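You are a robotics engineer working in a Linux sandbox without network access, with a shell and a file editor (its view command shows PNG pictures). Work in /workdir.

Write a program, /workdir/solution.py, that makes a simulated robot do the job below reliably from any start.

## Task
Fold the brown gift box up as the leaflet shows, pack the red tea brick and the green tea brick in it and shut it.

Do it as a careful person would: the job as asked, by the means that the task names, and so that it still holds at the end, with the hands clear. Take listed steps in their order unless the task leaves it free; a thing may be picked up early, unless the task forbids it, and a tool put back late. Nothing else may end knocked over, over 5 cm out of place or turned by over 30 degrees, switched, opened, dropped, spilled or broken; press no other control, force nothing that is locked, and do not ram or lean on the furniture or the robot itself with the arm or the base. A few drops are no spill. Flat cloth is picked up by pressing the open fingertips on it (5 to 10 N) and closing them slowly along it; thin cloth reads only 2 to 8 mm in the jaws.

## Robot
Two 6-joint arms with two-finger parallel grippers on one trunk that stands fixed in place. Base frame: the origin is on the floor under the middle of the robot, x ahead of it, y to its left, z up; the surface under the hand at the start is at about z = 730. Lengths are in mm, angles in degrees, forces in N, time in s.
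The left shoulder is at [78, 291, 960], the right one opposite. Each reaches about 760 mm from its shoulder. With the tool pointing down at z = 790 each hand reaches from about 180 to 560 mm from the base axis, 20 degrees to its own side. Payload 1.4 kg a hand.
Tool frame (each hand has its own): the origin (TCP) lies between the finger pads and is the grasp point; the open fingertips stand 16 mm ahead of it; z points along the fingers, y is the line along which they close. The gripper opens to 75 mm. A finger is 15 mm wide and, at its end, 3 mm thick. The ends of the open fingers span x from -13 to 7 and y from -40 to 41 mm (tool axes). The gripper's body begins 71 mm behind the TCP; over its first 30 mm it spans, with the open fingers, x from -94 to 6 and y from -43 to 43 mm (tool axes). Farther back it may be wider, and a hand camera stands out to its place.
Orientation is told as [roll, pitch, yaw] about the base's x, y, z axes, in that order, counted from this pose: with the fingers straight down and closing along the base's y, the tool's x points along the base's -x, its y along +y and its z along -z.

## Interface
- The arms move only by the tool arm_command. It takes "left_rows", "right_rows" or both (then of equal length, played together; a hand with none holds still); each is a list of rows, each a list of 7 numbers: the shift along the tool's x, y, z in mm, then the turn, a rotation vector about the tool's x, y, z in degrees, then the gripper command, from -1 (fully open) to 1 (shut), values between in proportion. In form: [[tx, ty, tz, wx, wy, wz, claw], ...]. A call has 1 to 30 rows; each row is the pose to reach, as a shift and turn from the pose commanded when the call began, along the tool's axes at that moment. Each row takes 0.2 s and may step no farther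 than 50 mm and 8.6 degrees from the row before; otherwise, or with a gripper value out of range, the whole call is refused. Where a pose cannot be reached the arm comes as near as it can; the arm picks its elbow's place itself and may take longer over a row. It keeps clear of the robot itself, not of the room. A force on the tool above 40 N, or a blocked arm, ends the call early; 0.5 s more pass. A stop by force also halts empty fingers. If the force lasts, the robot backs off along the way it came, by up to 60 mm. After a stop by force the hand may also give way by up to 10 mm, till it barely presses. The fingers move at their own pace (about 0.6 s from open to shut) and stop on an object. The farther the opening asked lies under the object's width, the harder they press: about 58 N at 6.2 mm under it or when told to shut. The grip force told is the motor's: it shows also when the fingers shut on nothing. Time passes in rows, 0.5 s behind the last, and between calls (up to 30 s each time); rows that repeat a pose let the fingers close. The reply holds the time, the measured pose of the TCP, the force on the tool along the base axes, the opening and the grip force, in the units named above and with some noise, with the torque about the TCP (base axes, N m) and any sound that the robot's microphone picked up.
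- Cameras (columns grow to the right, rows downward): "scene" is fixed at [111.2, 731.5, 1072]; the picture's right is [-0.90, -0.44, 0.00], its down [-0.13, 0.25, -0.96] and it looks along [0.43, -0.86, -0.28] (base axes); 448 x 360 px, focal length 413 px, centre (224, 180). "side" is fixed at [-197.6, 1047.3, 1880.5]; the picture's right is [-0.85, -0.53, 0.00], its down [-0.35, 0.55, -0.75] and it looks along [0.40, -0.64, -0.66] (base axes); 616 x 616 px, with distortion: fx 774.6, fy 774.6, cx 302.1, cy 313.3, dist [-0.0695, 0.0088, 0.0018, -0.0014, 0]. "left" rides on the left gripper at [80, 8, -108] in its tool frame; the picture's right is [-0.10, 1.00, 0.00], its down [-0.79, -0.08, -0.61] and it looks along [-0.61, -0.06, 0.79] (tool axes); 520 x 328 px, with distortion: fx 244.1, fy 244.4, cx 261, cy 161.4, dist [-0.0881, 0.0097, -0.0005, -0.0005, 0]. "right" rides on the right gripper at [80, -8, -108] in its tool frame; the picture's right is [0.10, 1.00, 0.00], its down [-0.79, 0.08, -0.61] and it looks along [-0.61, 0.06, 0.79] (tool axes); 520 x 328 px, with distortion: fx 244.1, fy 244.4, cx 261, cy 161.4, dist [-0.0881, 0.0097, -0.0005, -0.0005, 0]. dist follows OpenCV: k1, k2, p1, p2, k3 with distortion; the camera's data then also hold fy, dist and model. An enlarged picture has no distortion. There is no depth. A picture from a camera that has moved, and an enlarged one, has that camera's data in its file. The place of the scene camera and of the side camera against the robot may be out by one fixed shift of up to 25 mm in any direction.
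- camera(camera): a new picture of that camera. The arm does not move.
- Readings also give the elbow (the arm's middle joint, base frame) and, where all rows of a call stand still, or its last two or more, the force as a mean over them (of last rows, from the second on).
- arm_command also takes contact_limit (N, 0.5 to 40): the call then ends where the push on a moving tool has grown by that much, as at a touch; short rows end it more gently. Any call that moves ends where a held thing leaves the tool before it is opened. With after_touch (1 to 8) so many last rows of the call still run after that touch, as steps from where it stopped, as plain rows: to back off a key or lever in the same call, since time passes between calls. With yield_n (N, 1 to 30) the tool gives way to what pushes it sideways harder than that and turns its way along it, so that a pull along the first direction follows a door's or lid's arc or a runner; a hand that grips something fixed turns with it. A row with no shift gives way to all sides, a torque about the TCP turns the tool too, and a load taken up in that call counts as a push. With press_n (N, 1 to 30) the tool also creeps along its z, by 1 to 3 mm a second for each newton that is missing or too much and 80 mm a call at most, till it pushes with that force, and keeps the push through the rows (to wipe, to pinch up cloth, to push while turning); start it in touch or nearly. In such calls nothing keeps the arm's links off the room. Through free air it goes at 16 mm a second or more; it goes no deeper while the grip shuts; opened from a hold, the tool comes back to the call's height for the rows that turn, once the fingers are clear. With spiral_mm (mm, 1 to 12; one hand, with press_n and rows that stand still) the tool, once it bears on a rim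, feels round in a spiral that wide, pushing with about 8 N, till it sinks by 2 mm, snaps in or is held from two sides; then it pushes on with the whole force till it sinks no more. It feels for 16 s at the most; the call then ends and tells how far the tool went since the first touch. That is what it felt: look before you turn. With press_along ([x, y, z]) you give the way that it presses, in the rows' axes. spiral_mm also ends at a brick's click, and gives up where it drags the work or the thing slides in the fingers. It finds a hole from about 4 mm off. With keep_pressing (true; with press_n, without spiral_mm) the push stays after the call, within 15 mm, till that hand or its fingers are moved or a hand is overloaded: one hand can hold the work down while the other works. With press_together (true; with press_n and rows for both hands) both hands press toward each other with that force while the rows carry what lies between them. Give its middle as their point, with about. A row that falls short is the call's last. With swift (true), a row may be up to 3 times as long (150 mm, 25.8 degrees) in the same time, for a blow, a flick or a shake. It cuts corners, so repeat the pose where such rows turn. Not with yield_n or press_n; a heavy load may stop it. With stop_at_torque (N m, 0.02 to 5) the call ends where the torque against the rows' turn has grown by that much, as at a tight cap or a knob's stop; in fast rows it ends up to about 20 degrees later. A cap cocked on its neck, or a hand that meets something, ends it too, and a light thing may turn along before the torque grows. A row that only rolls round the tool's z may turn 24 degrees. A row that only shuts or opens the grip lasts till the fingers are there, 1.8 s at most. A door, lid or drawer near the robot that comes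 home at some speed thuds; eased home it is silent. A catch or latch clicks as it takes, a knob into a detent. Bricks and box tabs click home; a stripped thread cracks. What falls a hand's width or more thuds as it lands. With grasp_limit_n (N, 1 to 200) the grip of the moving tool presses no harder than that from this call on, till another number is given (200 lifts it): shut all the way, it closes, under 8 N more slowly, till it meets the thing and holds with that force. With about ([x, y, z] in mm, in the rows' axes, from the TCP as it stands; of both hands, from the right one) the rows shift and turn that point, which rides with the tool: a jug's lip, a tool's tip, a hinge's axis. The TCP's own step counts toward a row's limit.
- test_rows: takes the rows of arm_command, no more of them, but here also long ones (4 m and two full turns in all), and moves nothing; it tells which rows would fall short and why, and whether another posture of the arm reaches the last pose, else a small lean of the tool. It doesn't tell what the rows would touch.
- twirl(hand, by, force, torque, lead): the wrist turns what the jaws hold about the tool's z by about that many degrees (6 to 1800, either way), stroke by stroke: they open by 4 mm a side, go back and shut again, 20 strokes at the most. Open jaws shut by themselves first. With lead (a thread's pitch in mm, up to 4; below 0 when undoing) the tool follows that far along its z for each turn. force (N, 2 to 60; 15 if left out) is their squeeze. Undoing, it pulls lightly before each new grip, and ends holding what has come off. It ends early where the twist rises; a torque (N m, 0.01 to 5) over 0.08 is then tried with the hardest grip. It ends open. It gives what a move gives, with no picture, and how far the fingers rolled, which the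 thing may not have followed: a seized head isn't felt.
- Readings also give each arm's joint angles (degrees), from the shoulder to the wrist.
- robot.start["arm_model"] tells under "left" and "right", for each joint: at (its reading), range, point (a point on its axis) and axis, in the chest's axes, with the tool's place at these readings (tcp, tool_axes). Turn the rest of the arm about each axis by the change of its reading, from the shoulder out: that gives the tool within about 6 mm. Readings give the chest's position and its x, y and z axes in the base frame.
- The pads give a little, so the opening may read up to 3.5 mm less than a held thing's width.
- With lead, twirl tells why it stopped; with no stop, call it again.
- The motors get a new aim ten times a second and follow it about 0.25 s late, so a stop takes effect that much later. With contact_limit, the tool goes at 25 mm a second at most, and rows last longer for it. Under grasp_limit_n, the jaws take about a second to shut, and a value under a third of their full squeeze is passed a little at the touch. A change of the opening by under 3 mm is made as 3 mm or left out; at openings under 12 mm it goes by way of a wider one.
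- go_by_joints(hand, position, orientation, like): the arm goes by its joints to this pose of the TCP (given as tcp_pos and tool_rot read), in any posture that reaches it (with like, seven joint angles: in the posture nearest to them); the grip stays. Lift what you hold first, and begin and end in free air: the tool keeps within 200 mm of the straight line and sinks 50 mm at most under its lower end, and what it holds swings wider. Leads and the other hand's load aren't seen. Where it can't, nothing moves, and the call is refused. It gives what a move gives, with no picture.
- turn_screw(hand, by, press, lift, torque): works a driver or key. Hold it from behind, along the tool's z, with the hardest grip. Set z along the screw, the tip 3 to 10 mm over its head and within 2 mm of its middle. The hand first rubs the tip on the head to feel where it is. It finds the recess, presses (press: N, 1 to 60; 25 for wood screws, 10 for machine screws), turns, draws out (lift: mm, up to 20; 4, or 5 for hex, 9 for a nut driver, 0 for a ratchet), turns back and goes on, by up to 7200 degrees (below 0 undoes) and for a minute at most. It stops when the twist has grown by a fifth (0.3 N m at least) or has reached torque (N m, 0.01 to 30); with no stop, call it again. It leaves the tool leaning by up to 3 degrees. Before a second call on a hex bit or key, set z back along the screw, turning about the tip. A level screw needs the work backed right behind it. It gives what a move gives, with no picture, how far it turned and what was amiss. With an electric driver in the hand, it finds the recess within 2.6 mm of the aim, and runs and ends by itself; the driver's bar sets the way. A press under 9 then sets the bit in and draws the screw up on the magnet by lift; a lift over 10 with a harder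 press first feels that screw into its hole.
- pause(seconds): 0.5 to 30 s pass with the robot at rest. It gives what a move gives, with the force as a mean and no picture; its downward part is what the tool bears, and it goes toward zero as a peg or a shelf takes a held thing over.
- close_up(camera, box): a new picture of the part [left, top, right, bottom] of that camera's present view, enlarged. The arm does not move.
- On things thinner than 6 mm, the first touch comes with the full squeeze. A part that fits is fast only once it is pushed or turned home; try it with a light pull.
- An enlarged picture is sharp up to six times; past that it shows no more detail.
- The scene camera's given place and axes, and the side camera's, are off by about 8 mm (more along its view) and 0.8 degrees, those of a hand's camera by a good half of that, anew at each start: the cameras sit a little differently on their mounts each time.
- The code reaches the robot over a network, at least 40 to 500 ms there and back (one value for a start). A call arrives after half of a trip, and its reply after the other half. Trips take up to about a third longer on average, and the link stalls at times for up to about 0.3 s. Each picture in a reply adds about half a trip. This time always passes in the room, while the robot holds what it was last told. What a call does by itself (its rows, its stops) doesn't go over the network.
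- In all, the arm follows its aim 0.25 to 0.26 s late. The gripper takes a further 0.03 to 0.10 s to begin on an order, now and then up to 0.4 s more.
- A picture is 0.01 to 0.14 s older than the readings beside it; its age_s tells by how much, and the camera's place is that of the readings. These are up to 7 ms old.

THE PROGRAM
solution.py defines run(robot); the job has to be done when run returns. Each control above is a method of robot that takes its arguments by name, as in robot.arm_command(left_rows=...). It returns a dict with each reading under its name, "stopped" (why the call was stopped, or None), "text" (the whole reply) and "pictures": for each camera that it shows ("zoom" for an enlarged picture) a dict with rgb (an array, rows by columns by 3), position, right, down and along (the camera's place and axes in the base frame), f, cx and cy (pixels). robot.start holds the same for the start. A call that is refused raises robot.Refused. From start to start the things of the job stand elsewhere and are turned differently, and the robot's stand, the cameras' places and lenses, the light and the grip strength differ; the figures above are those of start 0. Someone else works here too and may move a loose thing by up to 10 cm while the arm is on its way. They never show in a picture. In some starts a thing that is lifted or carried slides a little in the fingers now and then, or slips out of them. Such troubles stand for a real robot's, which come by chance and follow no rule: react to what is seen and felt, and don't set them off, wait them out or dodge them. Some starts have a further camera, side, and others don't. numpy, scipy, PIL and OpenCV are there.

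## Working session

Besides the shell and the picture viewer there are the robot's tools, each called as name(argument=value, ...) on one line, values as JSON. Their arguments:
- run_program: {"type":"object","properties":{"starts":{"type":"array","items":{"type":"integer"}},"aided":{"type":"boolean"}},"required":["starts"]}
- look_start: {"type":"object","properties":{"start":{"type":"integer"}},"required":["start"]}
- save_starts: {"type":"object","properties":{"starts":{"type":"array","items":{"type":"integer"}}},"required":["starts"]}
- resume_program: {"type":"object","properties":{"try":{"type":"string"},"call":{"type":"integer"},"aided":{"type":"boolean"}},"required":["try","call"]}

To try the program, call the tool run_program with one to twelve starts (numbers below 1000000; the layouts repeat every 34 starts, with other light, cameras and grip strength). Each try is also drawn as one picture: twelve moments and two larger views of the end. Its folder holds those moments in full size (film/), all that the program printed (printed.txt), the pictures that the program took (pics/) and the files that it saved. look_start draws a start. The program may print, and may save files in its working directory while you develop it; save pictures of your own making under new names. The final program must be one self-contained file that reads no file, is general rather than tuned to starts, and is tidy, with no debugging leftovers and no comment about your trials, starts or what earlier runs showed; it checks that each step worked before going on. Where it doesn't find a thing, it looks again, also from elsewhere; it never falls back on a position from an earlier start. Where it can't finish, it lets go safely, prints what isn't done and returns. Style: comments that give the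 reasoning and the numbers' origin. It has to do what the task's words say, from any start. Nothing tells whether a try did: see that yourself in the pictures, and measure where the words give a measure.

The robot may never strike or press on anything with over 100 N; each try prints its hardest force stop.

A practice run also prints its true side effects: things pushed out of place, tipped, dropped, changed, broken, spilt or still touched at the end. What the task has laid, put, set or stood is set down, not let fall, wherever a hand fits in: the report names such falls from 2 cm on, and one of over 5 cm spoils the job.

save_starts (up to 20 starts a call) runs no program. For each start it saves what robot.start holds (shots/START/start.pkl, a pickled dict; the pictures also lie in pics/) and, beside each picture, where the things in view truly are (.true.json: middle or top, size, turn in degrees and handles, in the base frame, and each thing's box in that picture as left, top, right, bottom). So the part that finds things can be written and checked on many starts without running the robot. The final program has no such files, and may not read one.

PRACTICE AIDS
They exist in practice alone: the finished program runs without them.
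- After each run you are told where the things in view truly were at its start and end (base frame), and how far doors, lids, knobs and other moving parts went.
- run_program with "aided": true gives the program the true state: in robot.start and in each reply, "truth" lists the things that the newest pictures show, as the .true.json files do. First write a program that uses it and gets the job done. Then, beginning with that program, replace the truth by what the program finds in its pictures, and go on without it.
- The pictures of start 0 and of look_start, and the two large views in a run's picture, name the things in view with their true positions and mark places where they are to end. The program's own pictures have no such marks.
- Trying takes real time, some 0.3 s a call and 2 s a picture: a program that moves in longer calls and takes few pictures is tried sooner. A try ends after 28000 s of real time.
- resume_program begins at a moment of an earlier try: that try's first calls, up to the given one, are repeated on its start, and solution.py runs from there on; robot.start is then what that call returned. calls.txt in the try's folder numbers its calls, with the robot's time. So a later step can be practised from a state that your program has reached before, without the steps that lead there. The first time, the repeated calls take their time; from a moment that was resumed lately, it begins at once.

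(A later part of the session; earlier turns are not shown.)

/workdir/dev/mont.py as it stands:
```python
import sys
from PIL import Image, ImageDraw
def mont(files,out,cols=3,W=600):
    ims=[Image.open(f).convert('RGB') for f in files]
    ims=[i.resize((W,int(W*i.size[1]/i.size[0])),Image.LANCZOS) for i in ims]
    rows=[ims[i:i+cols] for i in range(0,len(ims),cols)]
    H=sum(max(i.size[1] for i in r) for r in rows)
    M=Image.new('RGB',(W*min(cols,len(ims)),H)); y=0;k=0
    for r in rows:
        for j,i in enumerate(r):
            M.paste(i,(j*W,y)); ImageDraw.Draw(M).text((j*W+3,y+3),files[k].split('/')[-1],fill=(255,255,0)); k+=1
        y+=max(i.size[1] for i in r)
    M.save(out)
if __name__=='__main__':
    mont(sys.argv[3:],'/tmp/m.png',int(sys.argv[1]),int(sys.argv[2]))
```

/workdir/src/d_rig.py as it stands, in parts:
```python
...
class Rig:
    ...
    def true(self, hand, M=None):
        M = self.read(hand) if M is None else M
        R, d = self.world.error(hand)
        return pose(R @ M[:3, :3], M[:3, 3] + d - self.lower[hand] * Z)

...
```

```bash
cd /workdir; cat src/g_pack.py src/h_job.py dev/dbg.py dev/x3.py dev/x4.py dev/mk.sh dev/show.sh
```

```text
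# ---------------------------------------------------------------- the bricks
BRICK_HAND = {'red': 'left', 'green': 'right'}
GRASPS = [Stance([tool_at((0, 0, z), rot(Y, lean) @ DOWN) for z in (7, 70)], OPEN, abs(lean) / 5)
          for lean in (0, -12, 12, -24, 24)]
BRICK_RIM = np.array([(x, y, 0) for x in (-42, -21, 0, 21, 42) for y in (-24, 24)], float)
HALF_TURN = planar(0, 0, 180)


def see_brick(rig, pictures, colour):
    """The brick's pose from the picture that shows it best, or None. The leaflet's drawings lie beyond `far`."""
    fits = [fit_brick(picture, rig.world.camera(picture), hull, TABLE + 1)
            for picture in pictures for hull in picture.bricks[colour]]
    log('  brick', colour, [(f0(M[:2, 3]), round(heading(M)), round(float(misfit), 1)) for M, misfit in fits])
    fits = [(M, misfit) for M, misfit in fits if misfit < 4 and 120 < M[0, 3] < rig.far]
    return min(fits, key=lambda fit: fit[1])[0] if fits else None


def find_brick(rig, colour):
    """Looks for a brick from high above, over one part of the table after the other."""
    hand = BRICK_HAND[colour]
    for x, y, turn in ((290, 300, 0), (290, 420, 25), (290, 150, -20), (380, 300, 0), (230, 300, 0)):
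        rig.travel(hand, tool_at((x, y * SIGN[hand], 960), rot(Z, turn * SIGN[hand]) @ DOWN), OPEN)
        seen = see_brick(rig, [rig.picture(hand), rig.picture('scene')], colour)
        if seen is not None:
            return seen
    raise Stuck(f'the {colour} brick is not in sight')


def bring_brick(rig, colour, plan):
    """Carries a brick along the way that plan(brick) gives with the grasp, and sets it down at its end."""
    hand = BRICK_HAND[colour]
    for _ in range(6):
        if rig.bricks[colour] is None:
            rig.bricks[colour] = find_brick(rig, colour)
        grasp, way = plan(rig.bricks[colour])
        rig.travel(hand, way[0] @ grasp.poses[1], OPEN)
        seen = rig.bricks[colour] = see_brick(rig, [rig.picture(hand)], colour)
        if seen is None:
            continue
        if abs(wrap(heading(seen) - heading(way[0]))) > 90:
            seen = seen @ HALF_TURN
        if np.linalg.norm(seen[:2, 3] - way[0][:2, 3]) > 25 or abs(wrap(heading(seen) - heading(way[0]))) > 15:
            continue
        rig.go(hand, seen @ shifted(grasp.poses[0], 28 * Z), seen @ grasp.poses[0], step=12)
        rig.grip(hand, 0, 35)
        st('brick gripped')
        held = inv(seen) @ rig.true(hand)

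        def holding():
            return abs(rig.width(hand) - BRICK[1]) < 6

        if holding() and rig.go(hand, *(way[1:-1] @ held), step=25, turn=8) and holding():
            st('brick over')
            if set_down(rig, hand, way[-1], held) and holding():
                rig.go(hand, (rig.aim(hand), 60), hold=2, grasp_limit_n=200)
                rig.go(hand, shifted(rig.aim(hand), 70 * Z))
                rig.bricks[colour] = way[-1]
                return
        log('  lost the brick')
        rig.go(hand, (rig.aim(hand), OPEN), hold=2, loose=True, grasp_limit_n=200)
        rig.go(hand, shifted(rig.aim(hand), 70 * Z), loose=True)
        rig.bricks[colour] = see_brick(rig, [rig.picture(hand)], colour)
    raise Stuck(f'the {colour} brick cannot be carried')


def set_down(rig, hand, place, held):
    """Lowers the brick till it stands. Into the box it goes by a fresh look."""
    before = inv(rig.world.box()) @ place
    if abs(before[:2, 3]).max() < 60:
        rig.look(hand)
        place = rig.world.box() @ before
    goal = place @ held
    above = rig.aim(hand)[2, 3] - goal[2, 3]
    done = (rig.go(hand, shifted(goal, above * Z), shifted(goal, 8 * Z), step=10, hold=0)
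            and rig.go(hand, shifted(goal, -3 * Z), step=3, hold=2))
    st('set down')
    return done


def brick_way(start, corners, goal, height):
    """Brick poses from start by way of the corners to goal. It has turned before it is half way."""
    points = np.array([start[:2, 3], *corners, goal[:2, 3]])
    gone = np.r_[0, np.cumsum(np.linalg.norm(np.diff(points, axis=0), axis=1))]
    poses = []
    for t in np.linspace(0, 1, 25):
        x, y = (np.interp(t * gone[-1], gone, points[:, i]) for i in (0, 1))
        poses.append(pose(between(start, goal, min(1, 3 * t))[:3, :3], (x, y, TABLE + height(x, y))))
    return np.array([start, *poses, goal]), gone[-1]


def park(rig, colour):
    """Sets a brick aside, so that the box can be turned and the hands can lean beside it."""
    hand = BRICK_HAND[colour]
    goal = planar(np.clip(400, rig.near + 60, rig.far - 60), 440 * SIGN[hand], 20 * SIGN[hand], TABLE)

    def plan(brick):
        found = []
        for start, end in itertools.product((brick, brick @ HALF_TURN), (goal, goal @ HALF_TURN)):
            way = brick_way(start, [], end, lambda x, y: 14)[0]
            turn = abs(wrap(heading(end) - heading(start)))
            found += [(margins(hand, grasp, way[::3], rig.far)[0].min() - turn / 90, grasp, way) for grasp in GRASPS]
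        return max(found, key=lambda option: option[0])[1:]

    bring_brick(rig, colour, plan)


class Pack(Work):
    """Sets a brick down in its half of the box, lengthwise from front to back."""

    def __init__(self, colour):
        self.name, self.colour, self.hands = colour + ' tea brick', colour, (BRICK_HAND[colour],)
        self.stances = []
        # With its fin toward the raised lid, the hand must lean away from it to clear the wings.
        for turn, grasp in ((180, GRASPS[0]), (0, GRASPS[1]), (0, GRASPS[3])):
            place = planar(2, 33 * SIGN[self.hands[0]], turn, CARD)
            self.stances.append(Stance(place @ grasp.poses, 55, grasp.cost, place=place, grasp=grasp))

    def plan(self, brick):
        """The best grasp and way past the raised lid. It keeps low, so that a brick that slips doesn't fall far."""
        rig, box = self.rig, self.world.box()
        card, other, found = cKDTree(self.world.rim()[0]), rig.balls(OTHER[self.hand]), []

        def low(x, y):
            x, y, _ = carry(inv(box), (x, y, 0))
            return np.interp(max(abs(x) - 67, abs(y) - 82), (65, 110), (49, 14))

        def high(x, y):
            return np.interp(np.hypot(*(vec(x, y) - brick[:2, 3])), (0, 60), (14, 175))

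        routes = [([], low, 0), ([], high, 8)] + [
            (corners, low, 0) for y in (150, -150, 180, -180) for corners in ([(0, y)], [(230, y), (0, y)])]
        for stance, start, (corners, height, cost) in itertools.product(self.stances, (brick, brick @ HALF_TURN), routes):
            way, length = brick_way(start, [carry(box, (*c, 0))[:2] for c in corners], box @ stance.place, height)
            margin, balls = margins(self.hand, Stance(stance.grasp.poses[:1], 55), way, rig.far)
            rim = BRICK_RIM @ np.swapaxes(way[2:-1, :3, :3], 1, 2) + way[2:-1, None, :3, 3]
            gaps = ((card.query(balls[1:-1])[0] - RADII).min() / 2, gap_between(balls[:, 0], other).min() / 2,
                    2 * card.query(rim)[0].min(), (way[:, 0, 3].min() - rig.near + 20) / 4)
            found.append((min(margin.min(), *gaps, 8) - cost - length / 200 - stance.cost / 2, stance.grasp, way, corners, cost))
        best = max(found, key=lambda option: option[0])
        log('  pack plan', round(best[0], 1), best[3:])
        return best[1:3]

    def do(self):
        rig, world = self.rig, self.world
        for _ in range(3):
            bring_brick(rig, self.colour, self.plan)
            rig.look(self.hand)
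            seen = see_brick(rig, [rig.last_picture], self.colour)
            st('packed')
            if seen is None:  # the walls or the fingers hide too much of it; it was let go on the base
                return
            rig.bricks[self.colour] = seen
            rim = carry(inv(world.box()) @ seen, BRICK_RIM) * (1, SIGN[self.hand], 1)
            if -56 < rim[:, 0].min() and rim[:, 0].max() < 64 and 0 < rim[:, 1].min() and rim[:, 1].max() < 73:
                return
        raise Stuck(f'the {self.name} does not lie in its place')


def survey(rig):
    """Finds the blank, and calibrates the hand cameras on the way."""
    world = rig.world
    for hand in HANDS:
        rig.travel(hand, tool_at((290, 190 * SIGN[hand], 980), rot(Z, -15 * SIGN[hand]) @ DOWN), OPEN)
    for hand in HANDS:
        rig.mount[hand], score = rig.calibrate(hand)
        log('cal', hand, '%.2f' % score, f1(rig.mount[hand][:3, 3]))
    pictures = [rig.picture(viewer) for viewer in ('scene', *HANDS)]
    world.x[:2] = 420, 0
    log('survey', world.find(pictures, range(0, 360, 8)))
    corners = carry(world.box(), box_corners({}))
    rig.near, rig.far = corners[:, 0].min(), corners[:, 0].max() + 10
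    rig.bricks = {colour: see_brick(rig, pictures, colour) for colour in BRICK_HAND}
    st('found', rig.near, rig.far)


def move_box(rig, goal):
    handle = Handle([side for side in HANDS if side + ' side' in rig.done])
    for _ in range(3):
        whole = way_to(rig, goal)
        hand, stance, way = handle.plan(whole, rig.far)
        log('move', hand, len(way), f0(goal[:2, 3]), round(heading(goal)))
        rig.rest(OTHER[hand])
        handle.start(rig, hand, stance, None)
        handle.do(way)
        if len(way) == len(whole):
            return


def work_through(rig, steps):
    """Does the steps in their order; within a step, whichever work the arms reach best comes first."""
    for _ in range(24):
        steps = [left for left in ([work for work in step if work.name not in rig.done] for step in steps) if left]
        if not steps:
            return
        box = rig.world.box()
        (margin, hand, stance, hold), work = max(
            ((choose(work, box, rig.far), work) for work in steps[0]),
            key=lambda found: found[0][0] - 99 * (not on_table(found[1], box, rig.near)))
        if rig.done and (margin < ENOUGH or not on_table(work, box, rig.near)):
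            move_box(rig, best_station(rig, steps))
            mark('moved')
            continue
        log('WORK', work.name, hand, round(margin))
        for arm in HANDS:
            rig.rest(arm)
        work.start(rig, hand, stance, hold)
        work.do()
        rig.done.append(work.name)
        mark(work.name)


def folding_steps():
    return [[side_work(side) for side in HANDS], [Ear(side, 'front') for side in HANDS],
            [FrontEdge()], [FrontUp()], [FrontRoll()], [Ear(side, 'back') for side in HANDS],
            [wing_work(side) for side in HANDS] + [flap_work()], [BackUp()],
            [Pack(colour) for colour in BRICK_HAND], [Shut()]]


# ---- development harness
import pickle, copy, sys, os
LOG = open('log.txt', 'a')
def log(*a):
    print(*a, file=LOG); LOG.flush()
f1 = lambda v: '[' + ' '.join('%.1f' % x for x in v) + ']'
f0 = lambda v: '[' + ' '.join('%.0f' % x for x in v) + ']'
ab = lambda k: ''.join(w[0] for w in k.split()).upper() if k != 'lid' else 'LID'
class Dev:
    truth = {}; calls = 0; rig = None; saved = []; shown = {}
class Proxy:
    def __init__(s, robot):
        s._r = robot; s.start = robot.start; s.Refused = robot.Refused; s.note(robot.start)
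    def note(s, r):
        for t in r.get('truth', []): Dev.truth[t['name'].replace('brown gift box', 'box').replace('box ', '')] = t
        if 'left_tcp_pos' in r:
            extra = [l[:160] for l in r['text'].split('\n') if l and not l.startswith(('time', 'left_', 'right_', 'chest', 'left joints', 'right joints')) and 'as much as was asked' not in l and 'stops so far' not in l]
            if extra and Dev.calls: log('  #', Dev.calls, extra)
        return r
    def __getattr__(s, name):
        def call(**k):
            r = getattr(s._r, name)(**k); Dev.calls += 1
            return s.note(r)
        return call
def st(tag, *more):
    rig = Dev.rig; w = rig.world; tr = Dev.truth; s = ''
    for h in HANDS:
        if rig.read(h)[2, 3] < 830 and abs(rig.read(h)[1, 3]) < 410 or rig.width(h) < 70:
            s += f" {h[0]}:F{f0(w.box()[:3, :3].T @ rig.force(h))} w{rig.width(h)} g{rig.reply[h + '_grasp_force']:.0f}"
    if 'box' in tr:
        b = tr['box']; now = {k: t['now'] for k, t in tr.items() if 'now' in t}
        s += f" B{f0(b['centre'][:2])}{wrap(b['yaw'] + 90):.0f}{' tilt%d' % b['tilt'] if b['tilt'] else ''}"
        s += ''.join(f" {ab(k)}={a:.0f}" for k, a in now.items() if abs(a - Dev.shown.get(k, 0)) > 0.7); Dev.shown.update({k: a for k, a in now.items() if abs(a - Dev.shown.get(k, 0)) > 0.7})
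    log(f"{tag} c{Dev.calls} t{rig.reply['time']:.0f}" + s, *more)
def snap(v):
    if SNAP: Dev.rig.robot.camera(camera=v)
SNAP = True; CHEAT = True
_look = Rig.look
def look(self, viewer, *a, **k):
    w = self.world; tr = Dev.truth
    if CHEAT:
        for n in HINGES:
            if n in tr and abs(w.angle(n) - tr[n]['now']) > 3: w.expect(n, tr[n]['now'], 2)
        b = tr['box']; true = vec(*b['centre'][:2], w.x[2] + wrap(b['yaw'] + 90 - w.x[2]))
        if np.abs(true - w.x[:3]).max() > 14: log('  CHEAT box', f0(w.x[:3])); w.x[:3] = true; w.loosen(Tracker.BOX, 5, 2)
    met = _look(self, viewer, *a, **k)
    off = ''.join(f" {ab(n)}={w.angle(n):.0f}" + (f"/{tr[n]['now']:.0f}" if n in tr else '') for n in HINGES if n in k or (n in tr and abs(w.angle(n) - tr[n]['now']) > 4))
    log(f"  look {viewer} c{Dev.calls} met{met:.2f} box{f1(w.x[:3])} err{f1(w.x[Tracker.VIEWER[viewer]])}{off}")
    return met
Rig.look = look
_picture = Rig.picture
def picture(self, viewer):
    p = _picture(self, viewer); os.makedirs('seen', exist_ok=True)
    pickle.dump(dict(x=self.world.x, P=self.world.P, tint=self.tint[viewer], place=p.place, pivot=p.pivot, hidden=np.packbits(p.hidden), viewer=viewer, truth=Dev.truth), open(f'seen_{Dev.calls:04d}.pkl', 'wb'))
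    return p
Rig.picture = picture
def mark(name, **more):
    """a moment that a later try can resume from"""
    rig = Dev.rig
    Dev.saved.append(dict(name=name, calls=Dev.calls, time=rig.reply['time'], truth=dict(Dev.truth), x=rig.world.x.copy(), P=rig.world.P.copy(), more=more,
                          rig=copy.deepcopy({k: v for k, v in rig.__dict__.items() if k not in ('robot', 'world', 'last_picture')})))
    pickle.dump(Dev.saved, open('marks.pkl', 'wb')); log(f'== mark {name} call {Dev.calls}')
def begin(robot):
    """the rig, fresh or as it was at the mark of an earlier try that this try resumes; and that mark's name"""
    import glob
    rig = Dev.rig = Rig.__new__(Rig)
    t = robot.start.get('time', 0)
    if t:
        for f in sorted(glob.glob('/workdir/runs/*/marks.pkl'), reverse=True):
            marks = pickle.load(open(f, 'rb'))
            hit = [i for i, m in enumerate(marks) if abs(m['time'] - t) < 1.0 and np.allclose(m['rig']['reply']['left_tcp_pos'] + m['rig']['reply']['right_tcp_pos'], robot.start['left_tcp_pos'] + robot.start['right_tcp_pos'], atol=3)]
            if hit:
                m = marks[hit[-1]]; Dev.saved = marks[:hit[-1] + 1]; Dev.truth.update(m['truth']); rig.__init__(Proxy(robot)); Dev.calls = m['calls']
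                rig.__dict__.update(copy.deepcopy(m['rig'])); rig.world.x, rig.world.P = m['x'].copy(), m['P'].copy(); rig.wanted = dict(rig.command); Dev.shown.clear()
                log('resumed', f, m['name']); return rig, m['name']
        raise RuntimeError('no mark at %s' % t)
    rig.__init__(Proxy(robot))
    return rig, None
def run(robot):
    rig, at = begin(robot)
    rig.deadline = robot.start['time'] + 850
    try:
        if not at:
            survey(rig); mark('survey')
            for colour in BRICK_HAND: park(rig, colour)
            mark('parked')
        work_through(rig, folding_steps())
    except Stuck as e:
        log('STUCK', e)
def run(robot):
    rig, at = begin(robot)
    rig.deadline = robot.start['time'] + 400
    try:
        if rig.world.angle('right back ear') < 60: rig.done.remove('right back ear')
        rig.done += ['red tea brick', 'green tea brick']
        work_through(rig, folding_steps())
    except Stuck as e:
        log('STUCK', e)
cd /workdir; cat src/[a-h]_*.py dev/dbg.py "${@/#/dev/}" > solution.py; python3 -m py_compile solution.py
#!/bin/bash
# last run's log, without the good looks. usage: show.sh [NNN] [from-pattern]
cd /workdir; n=$(ls runs | sort -V | tail -1 | cut -d_ -f1); r=${1:-$n}; [ "$r" = - ] && r=$n
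for d in runs/${r}_*; do echo "--- $d"; sed -n "/${2:-.}/,\$p" $d/log.txt | grep -v -e '^  look.*met0\.[789]' -e '^== mark' -e '^cal' -e '^land' -e '^  brick' -e '^brick' -e '^parked' -e '^table' -e '^under' -e '^bit ' -e '^survey' -e '^found' -e '^handle' -e '^slid' | sed -e 's/ w0.0 g[0-9]*//' -e 's/ t[0-9]* / /' -e 's/-0\([] ]\)/0\1/g' -e "s/the commanded.*//; s/(the readings.*//" | cut -c1-140 | head -${3:-110}; grep -A12 Traceback $d/printed.txt | tail -6; done
```

```bash
cd /workdir; ls start0/pics runs/040_start0 runs/040_start0/pics runs/036_start0 runs/036_start0/pics| head -120; cat runs/036_start0/printed.txt | tail -30; bash dev/show.sh 036 'WORK lid' 60
```

```text
runs/036_start0:
calls.txt
film
film.png
log.txt
marks.pkl
pics
printed.txt
seen
seen_0519.pkl
seen_0524.pkl
seen_0529.pkl
seen_0532.pkl
seen_0537.pkl
seen_0542.pkl
seen_0545.pkl
seen_0550.pkl
seen_0569.pkl
solution.py

runs/036_start0/pics:
584_right.json
584_right.png
589_right.json
589_right.png
594_right.json
594_right.png
597_left.json
597_left.png
602_left.json
602_left.png
607_left.json
607_left.png
611_left.json
611_left.png
616_right.json
616_right.png
622_right.json
622_right.png
623_left.json
623_left.png
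625_right.json
625_right.png
626_left.json
626_left.png
628_right.json
628_right.png
629_left.json
629_left.png
631_right.json
631_right.png
632_left.json
632_left.png
635_right.json
635_right.png
637_scene.json
637_scene.png

runs/040_start0:
calls.txt
film
film.png
log.txt
marks.pkl
pics
printed.txt
seen
seen_0522.pkl
seen_0529.pkl
seen_0555.pkl
solution.py

runs/040_start0/pics:
589_left.json
589_left.png
596_right.json
596_right.png
602_left.json
602_left.png
605_left.json
605_left.png
607_left.json
607_left.png
615_left.json
615_left.png
618_left.json
618_left.png
623_right.json
623_right.png
627_scene.json
627_scene.png

start0/pics:
000_left.json
000_left.png
000_right.json
000_right.png
000_scene.json
000_scene.png
000_side.json
000_side.png
--- runs/036_start0
WORK lid right 15
hold c548 l:F[-3 -1 8] B[388 9]-90 FW=90
leaning c552 l:F[-3 -1 7] r:F[3 -2 0] w0.0 g44 B[388 9]-89 RBE=90 BW=91 LID=50
shut158 c555 l:F[0 2 -1] r:F[2 -2 2] w0.0 g43 B[389 15]-89 FW=89 LID=68 LBE=90
shut166 c558 l:F[0 1 -1] r:F[2 3 8] w0.0 g44 B[389 15]-89 LID=75
shut174 c561 l:F[0 0 -1] r:F[8 2 24] w0.0 g43 B[389 15]-89 WT=89 IW=90
shut184 c564 l:F[0 1 -1] r:F[2 3 16] w0.0 g44 B[388 16]-89 WT=91 LS=89 LID=93 LF=97
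pressed c567 l:F[0 1 0] r:F[4 0 19] w0.0 g43 B[387 16]-89 IW=88 LF=98
  CHEAT box [389 1 -89]
shut c569 l:F[0 1 0] r:F[0 1 0] w0.0 g44 B[387 16]-89 BW=83 LID=72 LBE=89
later c571 l:F[0 1 0] r:F[0 1 -1] w0.0 g44 B[387 16]-89
```

```bash
cd /workdir; bash dev/show.sh 038 'WORK lid ' 40; bash dev/show.sh 039 'WORK lid ' 40; bash dev/show.sh 040 'WORK lid ' 40
```

```text
--- runs/038_start0
WORK lid right 8
hold c524 l:F[-7 0 19] B[402 48]-90 RFE=90 FW=91 LBE=84
leaning c528 l:F[-4 0 15] r:F[1 -3 2] w0.0 g44 B[402 48]-90 BW=91 LID=67 LBE=90
upright c530 l:F[-9 -1 28] r:F[5 0 9] w0.0 g45 B[402 48]-90 WT=90 IW=89 BW=83 LID=73 LBE=89 LF=72
opened c532 l:F[-8 -2 28] w4.3 g0 r:F[7 1 13] B[403 49]-89 RFE=91 WT=92 IW=87 LID=71 LF=84
entered c534 l:F[-9 -1 28] w2.5 g0 r:F[17 1 30] B[403 49]-89 RFE=90 FW=89 WT=93 IW=86 LID=72 LF=80
  # 536 ['stopped in row 2 (right hand): the force on the tool passed its limit at 40 N 
withdrawn c536 l:F[-4 -1 8] r:F[4 3 10] w0.6 g4 B[403 48]-89 WT=95 LS=90 LID=73 LF=74
  # 537 ['stopped in row 14 (right hand): the force on the tool passed its limit at 43 N 
pressed c537 l:F[-4 -1 6] r:F[5 3 14] w0.3 g2 B[403 49]-88 IW=84
eased c539 l:F[-3 -1 9] r:F[1 -1 0] w0.0 g0 B[403 49]-88 RBE=89
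shut c542 l:F[0 1 0] r:F[0 0 -1] w0.0 g0 B[402 51]-88 RBE=87 BW=49 LID=41 LF=55
later c546 B[403 51]-88 BW=47 LID=40
--- runs/039_start0
WORK lid right 8
hold c526 l:F[-6 0 17] B[402 48]-90 RFE=90 RS=89 FW=91 WT=81 RBE=87 IW=98 LFE=90 BW=42 LS=89 RLW=96 LID=8 LBE=84 LLW=95 LF=55
leaning c530 l:F[-8 1 17] r:F[8 -4 11] w0.0 g44 B[402 48]-90 FW=89 RBE=90 BW=91 LID=70 LBE=90 LF=51
half c532 l:F[-9 4 18] r:F[14 -4 16] w0.0 g45 B[402 48]-90 RBE=89 BW=84 LID=77 LBE=89 LF=49
upright c534 l:F[-7 2 18] r:F[10 -3 14] w0.0 g45 B[402 48]-90 LID=74 LF=68
opened c535 l:F[-8 2 20] w7.5 g0 r:F[6 -1 8] B[402 46]-90 BW=86 LID=72 LF=74
turn156 c537 l:F[-7 1 21] w7.6 g0 r:F[4 0 7] B[402 46]-90 BW=88 LID=75 LF=78 [4.4 -4.2 -6.7]
turn159 c538 l:F[-6 2 20] w7.6 g0 r:F[3 0 6] B[402 46]-90 LID=78 [5.5 -4.4 -6.1]
turn162 c539 l:F[-7 2 20] w7.5 g0 r:F[11 -3 16] B[402 46]-90 RBE=90 BW=91 LID=75 LBE=90 LF=81 [4.8 -4.2 -3.0]
rocked c540 l:F[-7 4 21] w7.6 g0 r:F[10 -3 15] B[402 46]-91 [4.6 -4.2 -3.0]
turn165 c541 l:F[-7 4 20] w7.5 g0 r:F[17 -5 26] B[402 46]-91 RBE=93 LBE=92 [5.8 -4.6 0.1]
rocked c542 l:F[-7 4 21] w7.6 g0 r:F[15 -4 25] B[402 47]-91 RBE=96 LBE=96 [5.3 -4.6 0.2]
turn168 c543 l:F[-6 3 20] w7.5 g0 r:F[19 -6 29] B[402 47]-91 RBE=102 LBE=101 [7.3 -5.7 0.0]
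rocked c544 l:F[-7 4 20] w7.5 g0 r:F[19 -6 29] B[402 47]-91 WT=82 RBE=109 IW=96 BW=92 LID=74 LBE=109 [6.1 -5.7 0.2]
withdrawn c546 l:F[-5 3 21] r:F[18 -5 28] w0.0 g45 B[402 50]-91 LF=79
  # 547 ['stopped in row 4 (right hand): the force on the tool passed its limit at 43 N 
pressed c547 l:F[-2 1 5] r:F[7 -1 12] w0.0 g0 B[402 51]-91 RBE=103 LID=75 LBE=102 LF=78
eased c549 l:F[-5 2 20] r:F[0 1 0] w0.0 g0 B[402 51]-91 FW=91 RBE=89 BW=87 LID=78 LBE=89 LF=73
shut c552 l:F[0 1 -1] r:F[0 0 -1] w0.0 g0 B[401 51]-91 FW=89 RBE=87 BW=50 LID=43 LBE=85 LF=55
later c556 B[401 51]-91
--- runs/040_start0
WORK lid right 14
hold c527 l:F[-6 1 17] B[402 47]-90 RFE=90 RS=89 FW=91 WT=81 RBE=87 IW=98 LFE=90 BW=42 LS=89 RLW=96 LID=8 LBE=84 LLW=95 LF=54
leaning c533 l:F[-5 0 15] r:F[0 1 1] w0.0 g44 B[402 46]-90 RBE=90 BW=91 LID=58 LBE=90 [-0.3 1.2 0.0] [1.4 34.1]
met c534 l:F[-5 1 16] r:F[2 -3 2] w0.0 g45 B[402 46]-90 LID=66 [0.3 0.8 -0.4] [1.5 34.1]
half c536 l:F[-3 0 14] r:F[-1 1 2] w0.0 g45 B[402 45]-90 LID=66 LF=55 [-0.1 1.2 -2.8] [2.0 36.1]
upright c537 l:F[-4 0 12] r:F[1 0 3] w0.0 g44 B[402 45]-90 FW=89 BW=86 LID=68 LBE=89 LF=63 [0.5 0.2 -3.8] [2.0 37.0]
opened c539 l:F[-5 0 14] w10.8 g0 r:F[1 2 -1] B[402 42]-90 FW=90 RBE=89 BW=87 LID=68 LF=69 [0.7 0.6 -5.9] [-5.4 34.9]
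turn156 c541 l:F[-6 0 13] w10.8 g0 r:F[4 -1 4] B[402 42]-90 LID=70 [3.0 -0.3 -3.8] [-5.2 34.9]
turn159 c542 l:F[-7 0 14] w10.7 g0 r:F[7 -2 10] B[402 42]-90 FW=89 LID=71 LF=67 [4.6 -0.5 -0.8] [-5.8 34.8]
turn162 c544 l:F[-5 2 13] w6.5 g0 r:F[11 -1 16] B[402 42]-90 BW=84 LID=75 LF=62 [6.8 -1.2 1.6] [-2.1 35.6]
rocked c545 l:F[-1 2 -1] w6.6 g0 r:F[1 0 2] B[399 38]-102 BW=90 LID=76 LF=58 [3.4 1.4 -5.3] [-4.2 26.2]
turn165 c546 l:F[-2 1 -3] w6.5 g0 r:F[3 -1 5] B[399 38]-102 BW=90 LID=78 LF=50 [4.4 1.1 -4.3] [-6.5 24.9]
turn168 c547 l:F[-3 1 -3] w6.5 g0 r:F[3 0 6] B[399 38]-102 LID=81 LF=40 [5.4 1.1 -2.9] [-8.8 24.3]
withdrawn c549 l:F[1 2 -1] r:F[1 0 2] w0.0 g44 B[398 38]-102 RBE=90 BW=91 LBE=90 LF=43
pressed c550 l:F[-1 1 -1] r:F[7 0 18] w0.0 g44 B[398 43]-102 WT=82 IW=97 LID=87 LF=11
eased c552 l:F[1 1 -1] r:F[1 1 6] w0.0 g44 B[398 43]-102
  CHEAT box [402 41 -89]
shut c555 l:F[0 1 -1] r:F[0 0 0] w0.0 g45 B[401 58]-101 RBE=88 BW=74 LID=63 LBE=88 LF=27
later c559 B[412 79]-97 RBE=87 LID=52
```

```bash
cd /workdir; ls runs | head -50; ls runs/00[1-3]*/pics | head -30; ls *.png /tmp/*.png 2>/dev/null; python3 - <<'E'
import json
t=json.load(open('/workdir/shots/0/pics/000_scene.true.json'))
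for x in (t if isinstance(t,list) else t.get('things',t)):
    print({k:v for k,v in x.items() if k not in('box',)})
E
```

```text
003_start0
004_start0
005_start0
006_start0
007_start0
008_start0
008_start21
008_start3
009_start0
010_start0
011_start26
012_start26
013_start26
014_start26
015_start26
016_start21
017_start21
018_start21
019_start21
020_start5
020_start6
020_start8
021_start18
021_start6
021_start8
022_start14
022_start6
022_start8
023_start0
023_start5
024_start5
025_start5
026_start5
027_start0
027_start5
028_start0
028_start5
029_start0
029_start5
030_start0
031_start0
032_start0
033_start0
034_start0
035_start0
036_start0
037_start0
038_start0
039_start0
040_start0
000_left.json
000_left.png
000_right.json
000_right.png
000_scene.json
000_scene.png
000_side.json
000_side.png
001_zoom.json
001_zoom.png
002_zoom.json
002_zoom.png
003_zoom.json
003_zoom.png
004_zoom.json
004_zoom.png
005_zoom.json
005_zoom.png
006_zoom.json
006_zoom.png
007_zoom.json
007_zoom.png
/tmp/m.png
/tmp/m_scene.png
/tmp/m_side.png
{'name': 'brown gift box', 'centre': [387.0, 59.0, 731.0], 'size': [163.0, 133.0, 3.0], 'yaw': -91.0, 'tilt': 0, 'foot_top_z': [730.0, 733.0]}
{'name': 'red tea brick', 'centre': [427.0, 240.0, 741.0], 'size': [48.0, 85.0, 22.0], 'yaw': -72.0, 'tilt': 0, 'foot_top_z': [730.0, 752.0]}
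{'name': 'brown gift box inside', 'top': [389.0, 59.0, 733.0], 'size': [136.0, 96.0], 'yaw': -91.0}
{'name': 'green tea brick', 'centre': [433.0, -203.0, 741.0], 'size': [48.0, 85.0, 22.0], 'yaw': 52.0, 'tilt': 0, 'foot_top_z': [730.0, 752.0]}
{'name': 'brown gift box right front ear', 'centre': [298.0, -41.0, 731.0], 'handles': [[280.0, -36.0, 731.0]], 'moves': 'turns', 'axis': [0.02, 1.0, 0.0], 'pivot': [322.0, -42.0, 731.0], 'now': -0.0, 'shut_open': [90.0, 0.0]}
{'name': 'brown gift box right side', 'centre': [385.0, -43.0, 731.0], 'moves': 'turns', 'axis': [-1.0, 0.02, 0.0], 'pivot': [385.0, -23.0, 731.0], 'now': 0.0, 'shut_open': [90.0, 0.0]}
{'name': 'brown gift box front wall', 'centre': [301.0, 60.0, 731.0], 'moves': 'turns', 'axis': [0.02, 1.0, 0.0], 'pivot': [320.0, 60.0, 731.0], 'now': -0.0, 'shut_open': [90.0, 0.0]}
{'name': 'brown gift box wall top', 'centre': [278.0, 61.0, 731.0], 'moves': 'turns', 'axis': [0.02, 1.0, 0.0], 'pivot': [281.0, 61.0, 731.0], 'now': -0.0, 'shut_open': [90.0, 0.0]}
{'name': 'brown gift box right back ear', 'centre': [471.0, -44.0, 731.0], 'handles': [[487.0, -40.0, 731.0]], 'moves': 'turns', 'axis': [-0.02, -1.0, 0.0], 'pivot': [448.0, -44.0, 731.0], 'now': 0.0, 'shut_open': [90.0, 0.0]}
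{'name': 'brown gift box inner wall', 'centre': [255.0, 61.0, 731.0], 'handles': [[244.0, 61.0, 731.0]], 'moves': 'turns', 'axis': [0.02, 1.0, 0.0], 'pivot': [275.0, 61.0, 731.0], 'now': 0.0, 'shut_open': [90.0, 0.0]}
{'name': 'brown gift box left front ear', 'centre': [301.0, 161.0, 731.0], 'handles': [[283.0, 153.0, 731.0]], 'moves': 'turns', 'axis': [0.02, 1.0, 0.0], 'pivot': [326.0, 162.0, 731.0], 'now': -0.0, 'shut_open': [90.0, 0.0]}
{'name': 'brown gift box back wall', 'centre': [473.0, 57.0, 731.0], 'moves': 'turns', 'axis': [-0.02, -1.0, 0.0], 'pivot': [454.0, 57.0, 731.0], 'now': -0.0, 'shut_open': [90.0, 0.0]}
{'name': 'brown gift box left side', 'centre': [389.0, 160.0, 731.0], 'moves': 'turns', 'axis': [1.0, -0.02, 0.0], 'pivot': [389.0, 140.0, 731.0], 'now': 0.0, 'shut_open': [90.0, 0.0]}
{'name': 'brown gift box right lid wing', 'centre': [555.0, -36.0, 731.0], 'handles': [[563.0, -45.0, 731.0]], 'moves': 'turns', 'axis': [-1.0, 0.02, 0.0], 'pivot': [553.0, -22.0, 731.0], 'now': 0.0, 'shut_open': [90.0, 0.0]}
{'name': 'brown gift box lid', 'centre': [554.0, 55.0, 731.0], 'moves': 'turns', 'axis': [-0.02, -1.0, 0.0], 'pivot': [493.0, 57.0, 731.0], 'now': 0.0, 'shut_open': [90.0, 0.0]}
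{'name': 'brown gift box left back ear', 'centre': [474.0, 158.0, 731.0], 'handles': [[490.0, 149.0, 731.0]], 'moves': 'turns', 'axis': [-0.02, -1.0, 0.0], 'pivot': [452.0, 159.0, 731.0], 'now': 0.0, 'shut_open': [90.0, 0.0]}
```

```bash
cd /workdir; python3 dev/mont.py 3 520 runs/036_start0/pics/62[3689]_*.png runs/036_start0/pics/63[1257]_*.png
```

```text
(no output)
```

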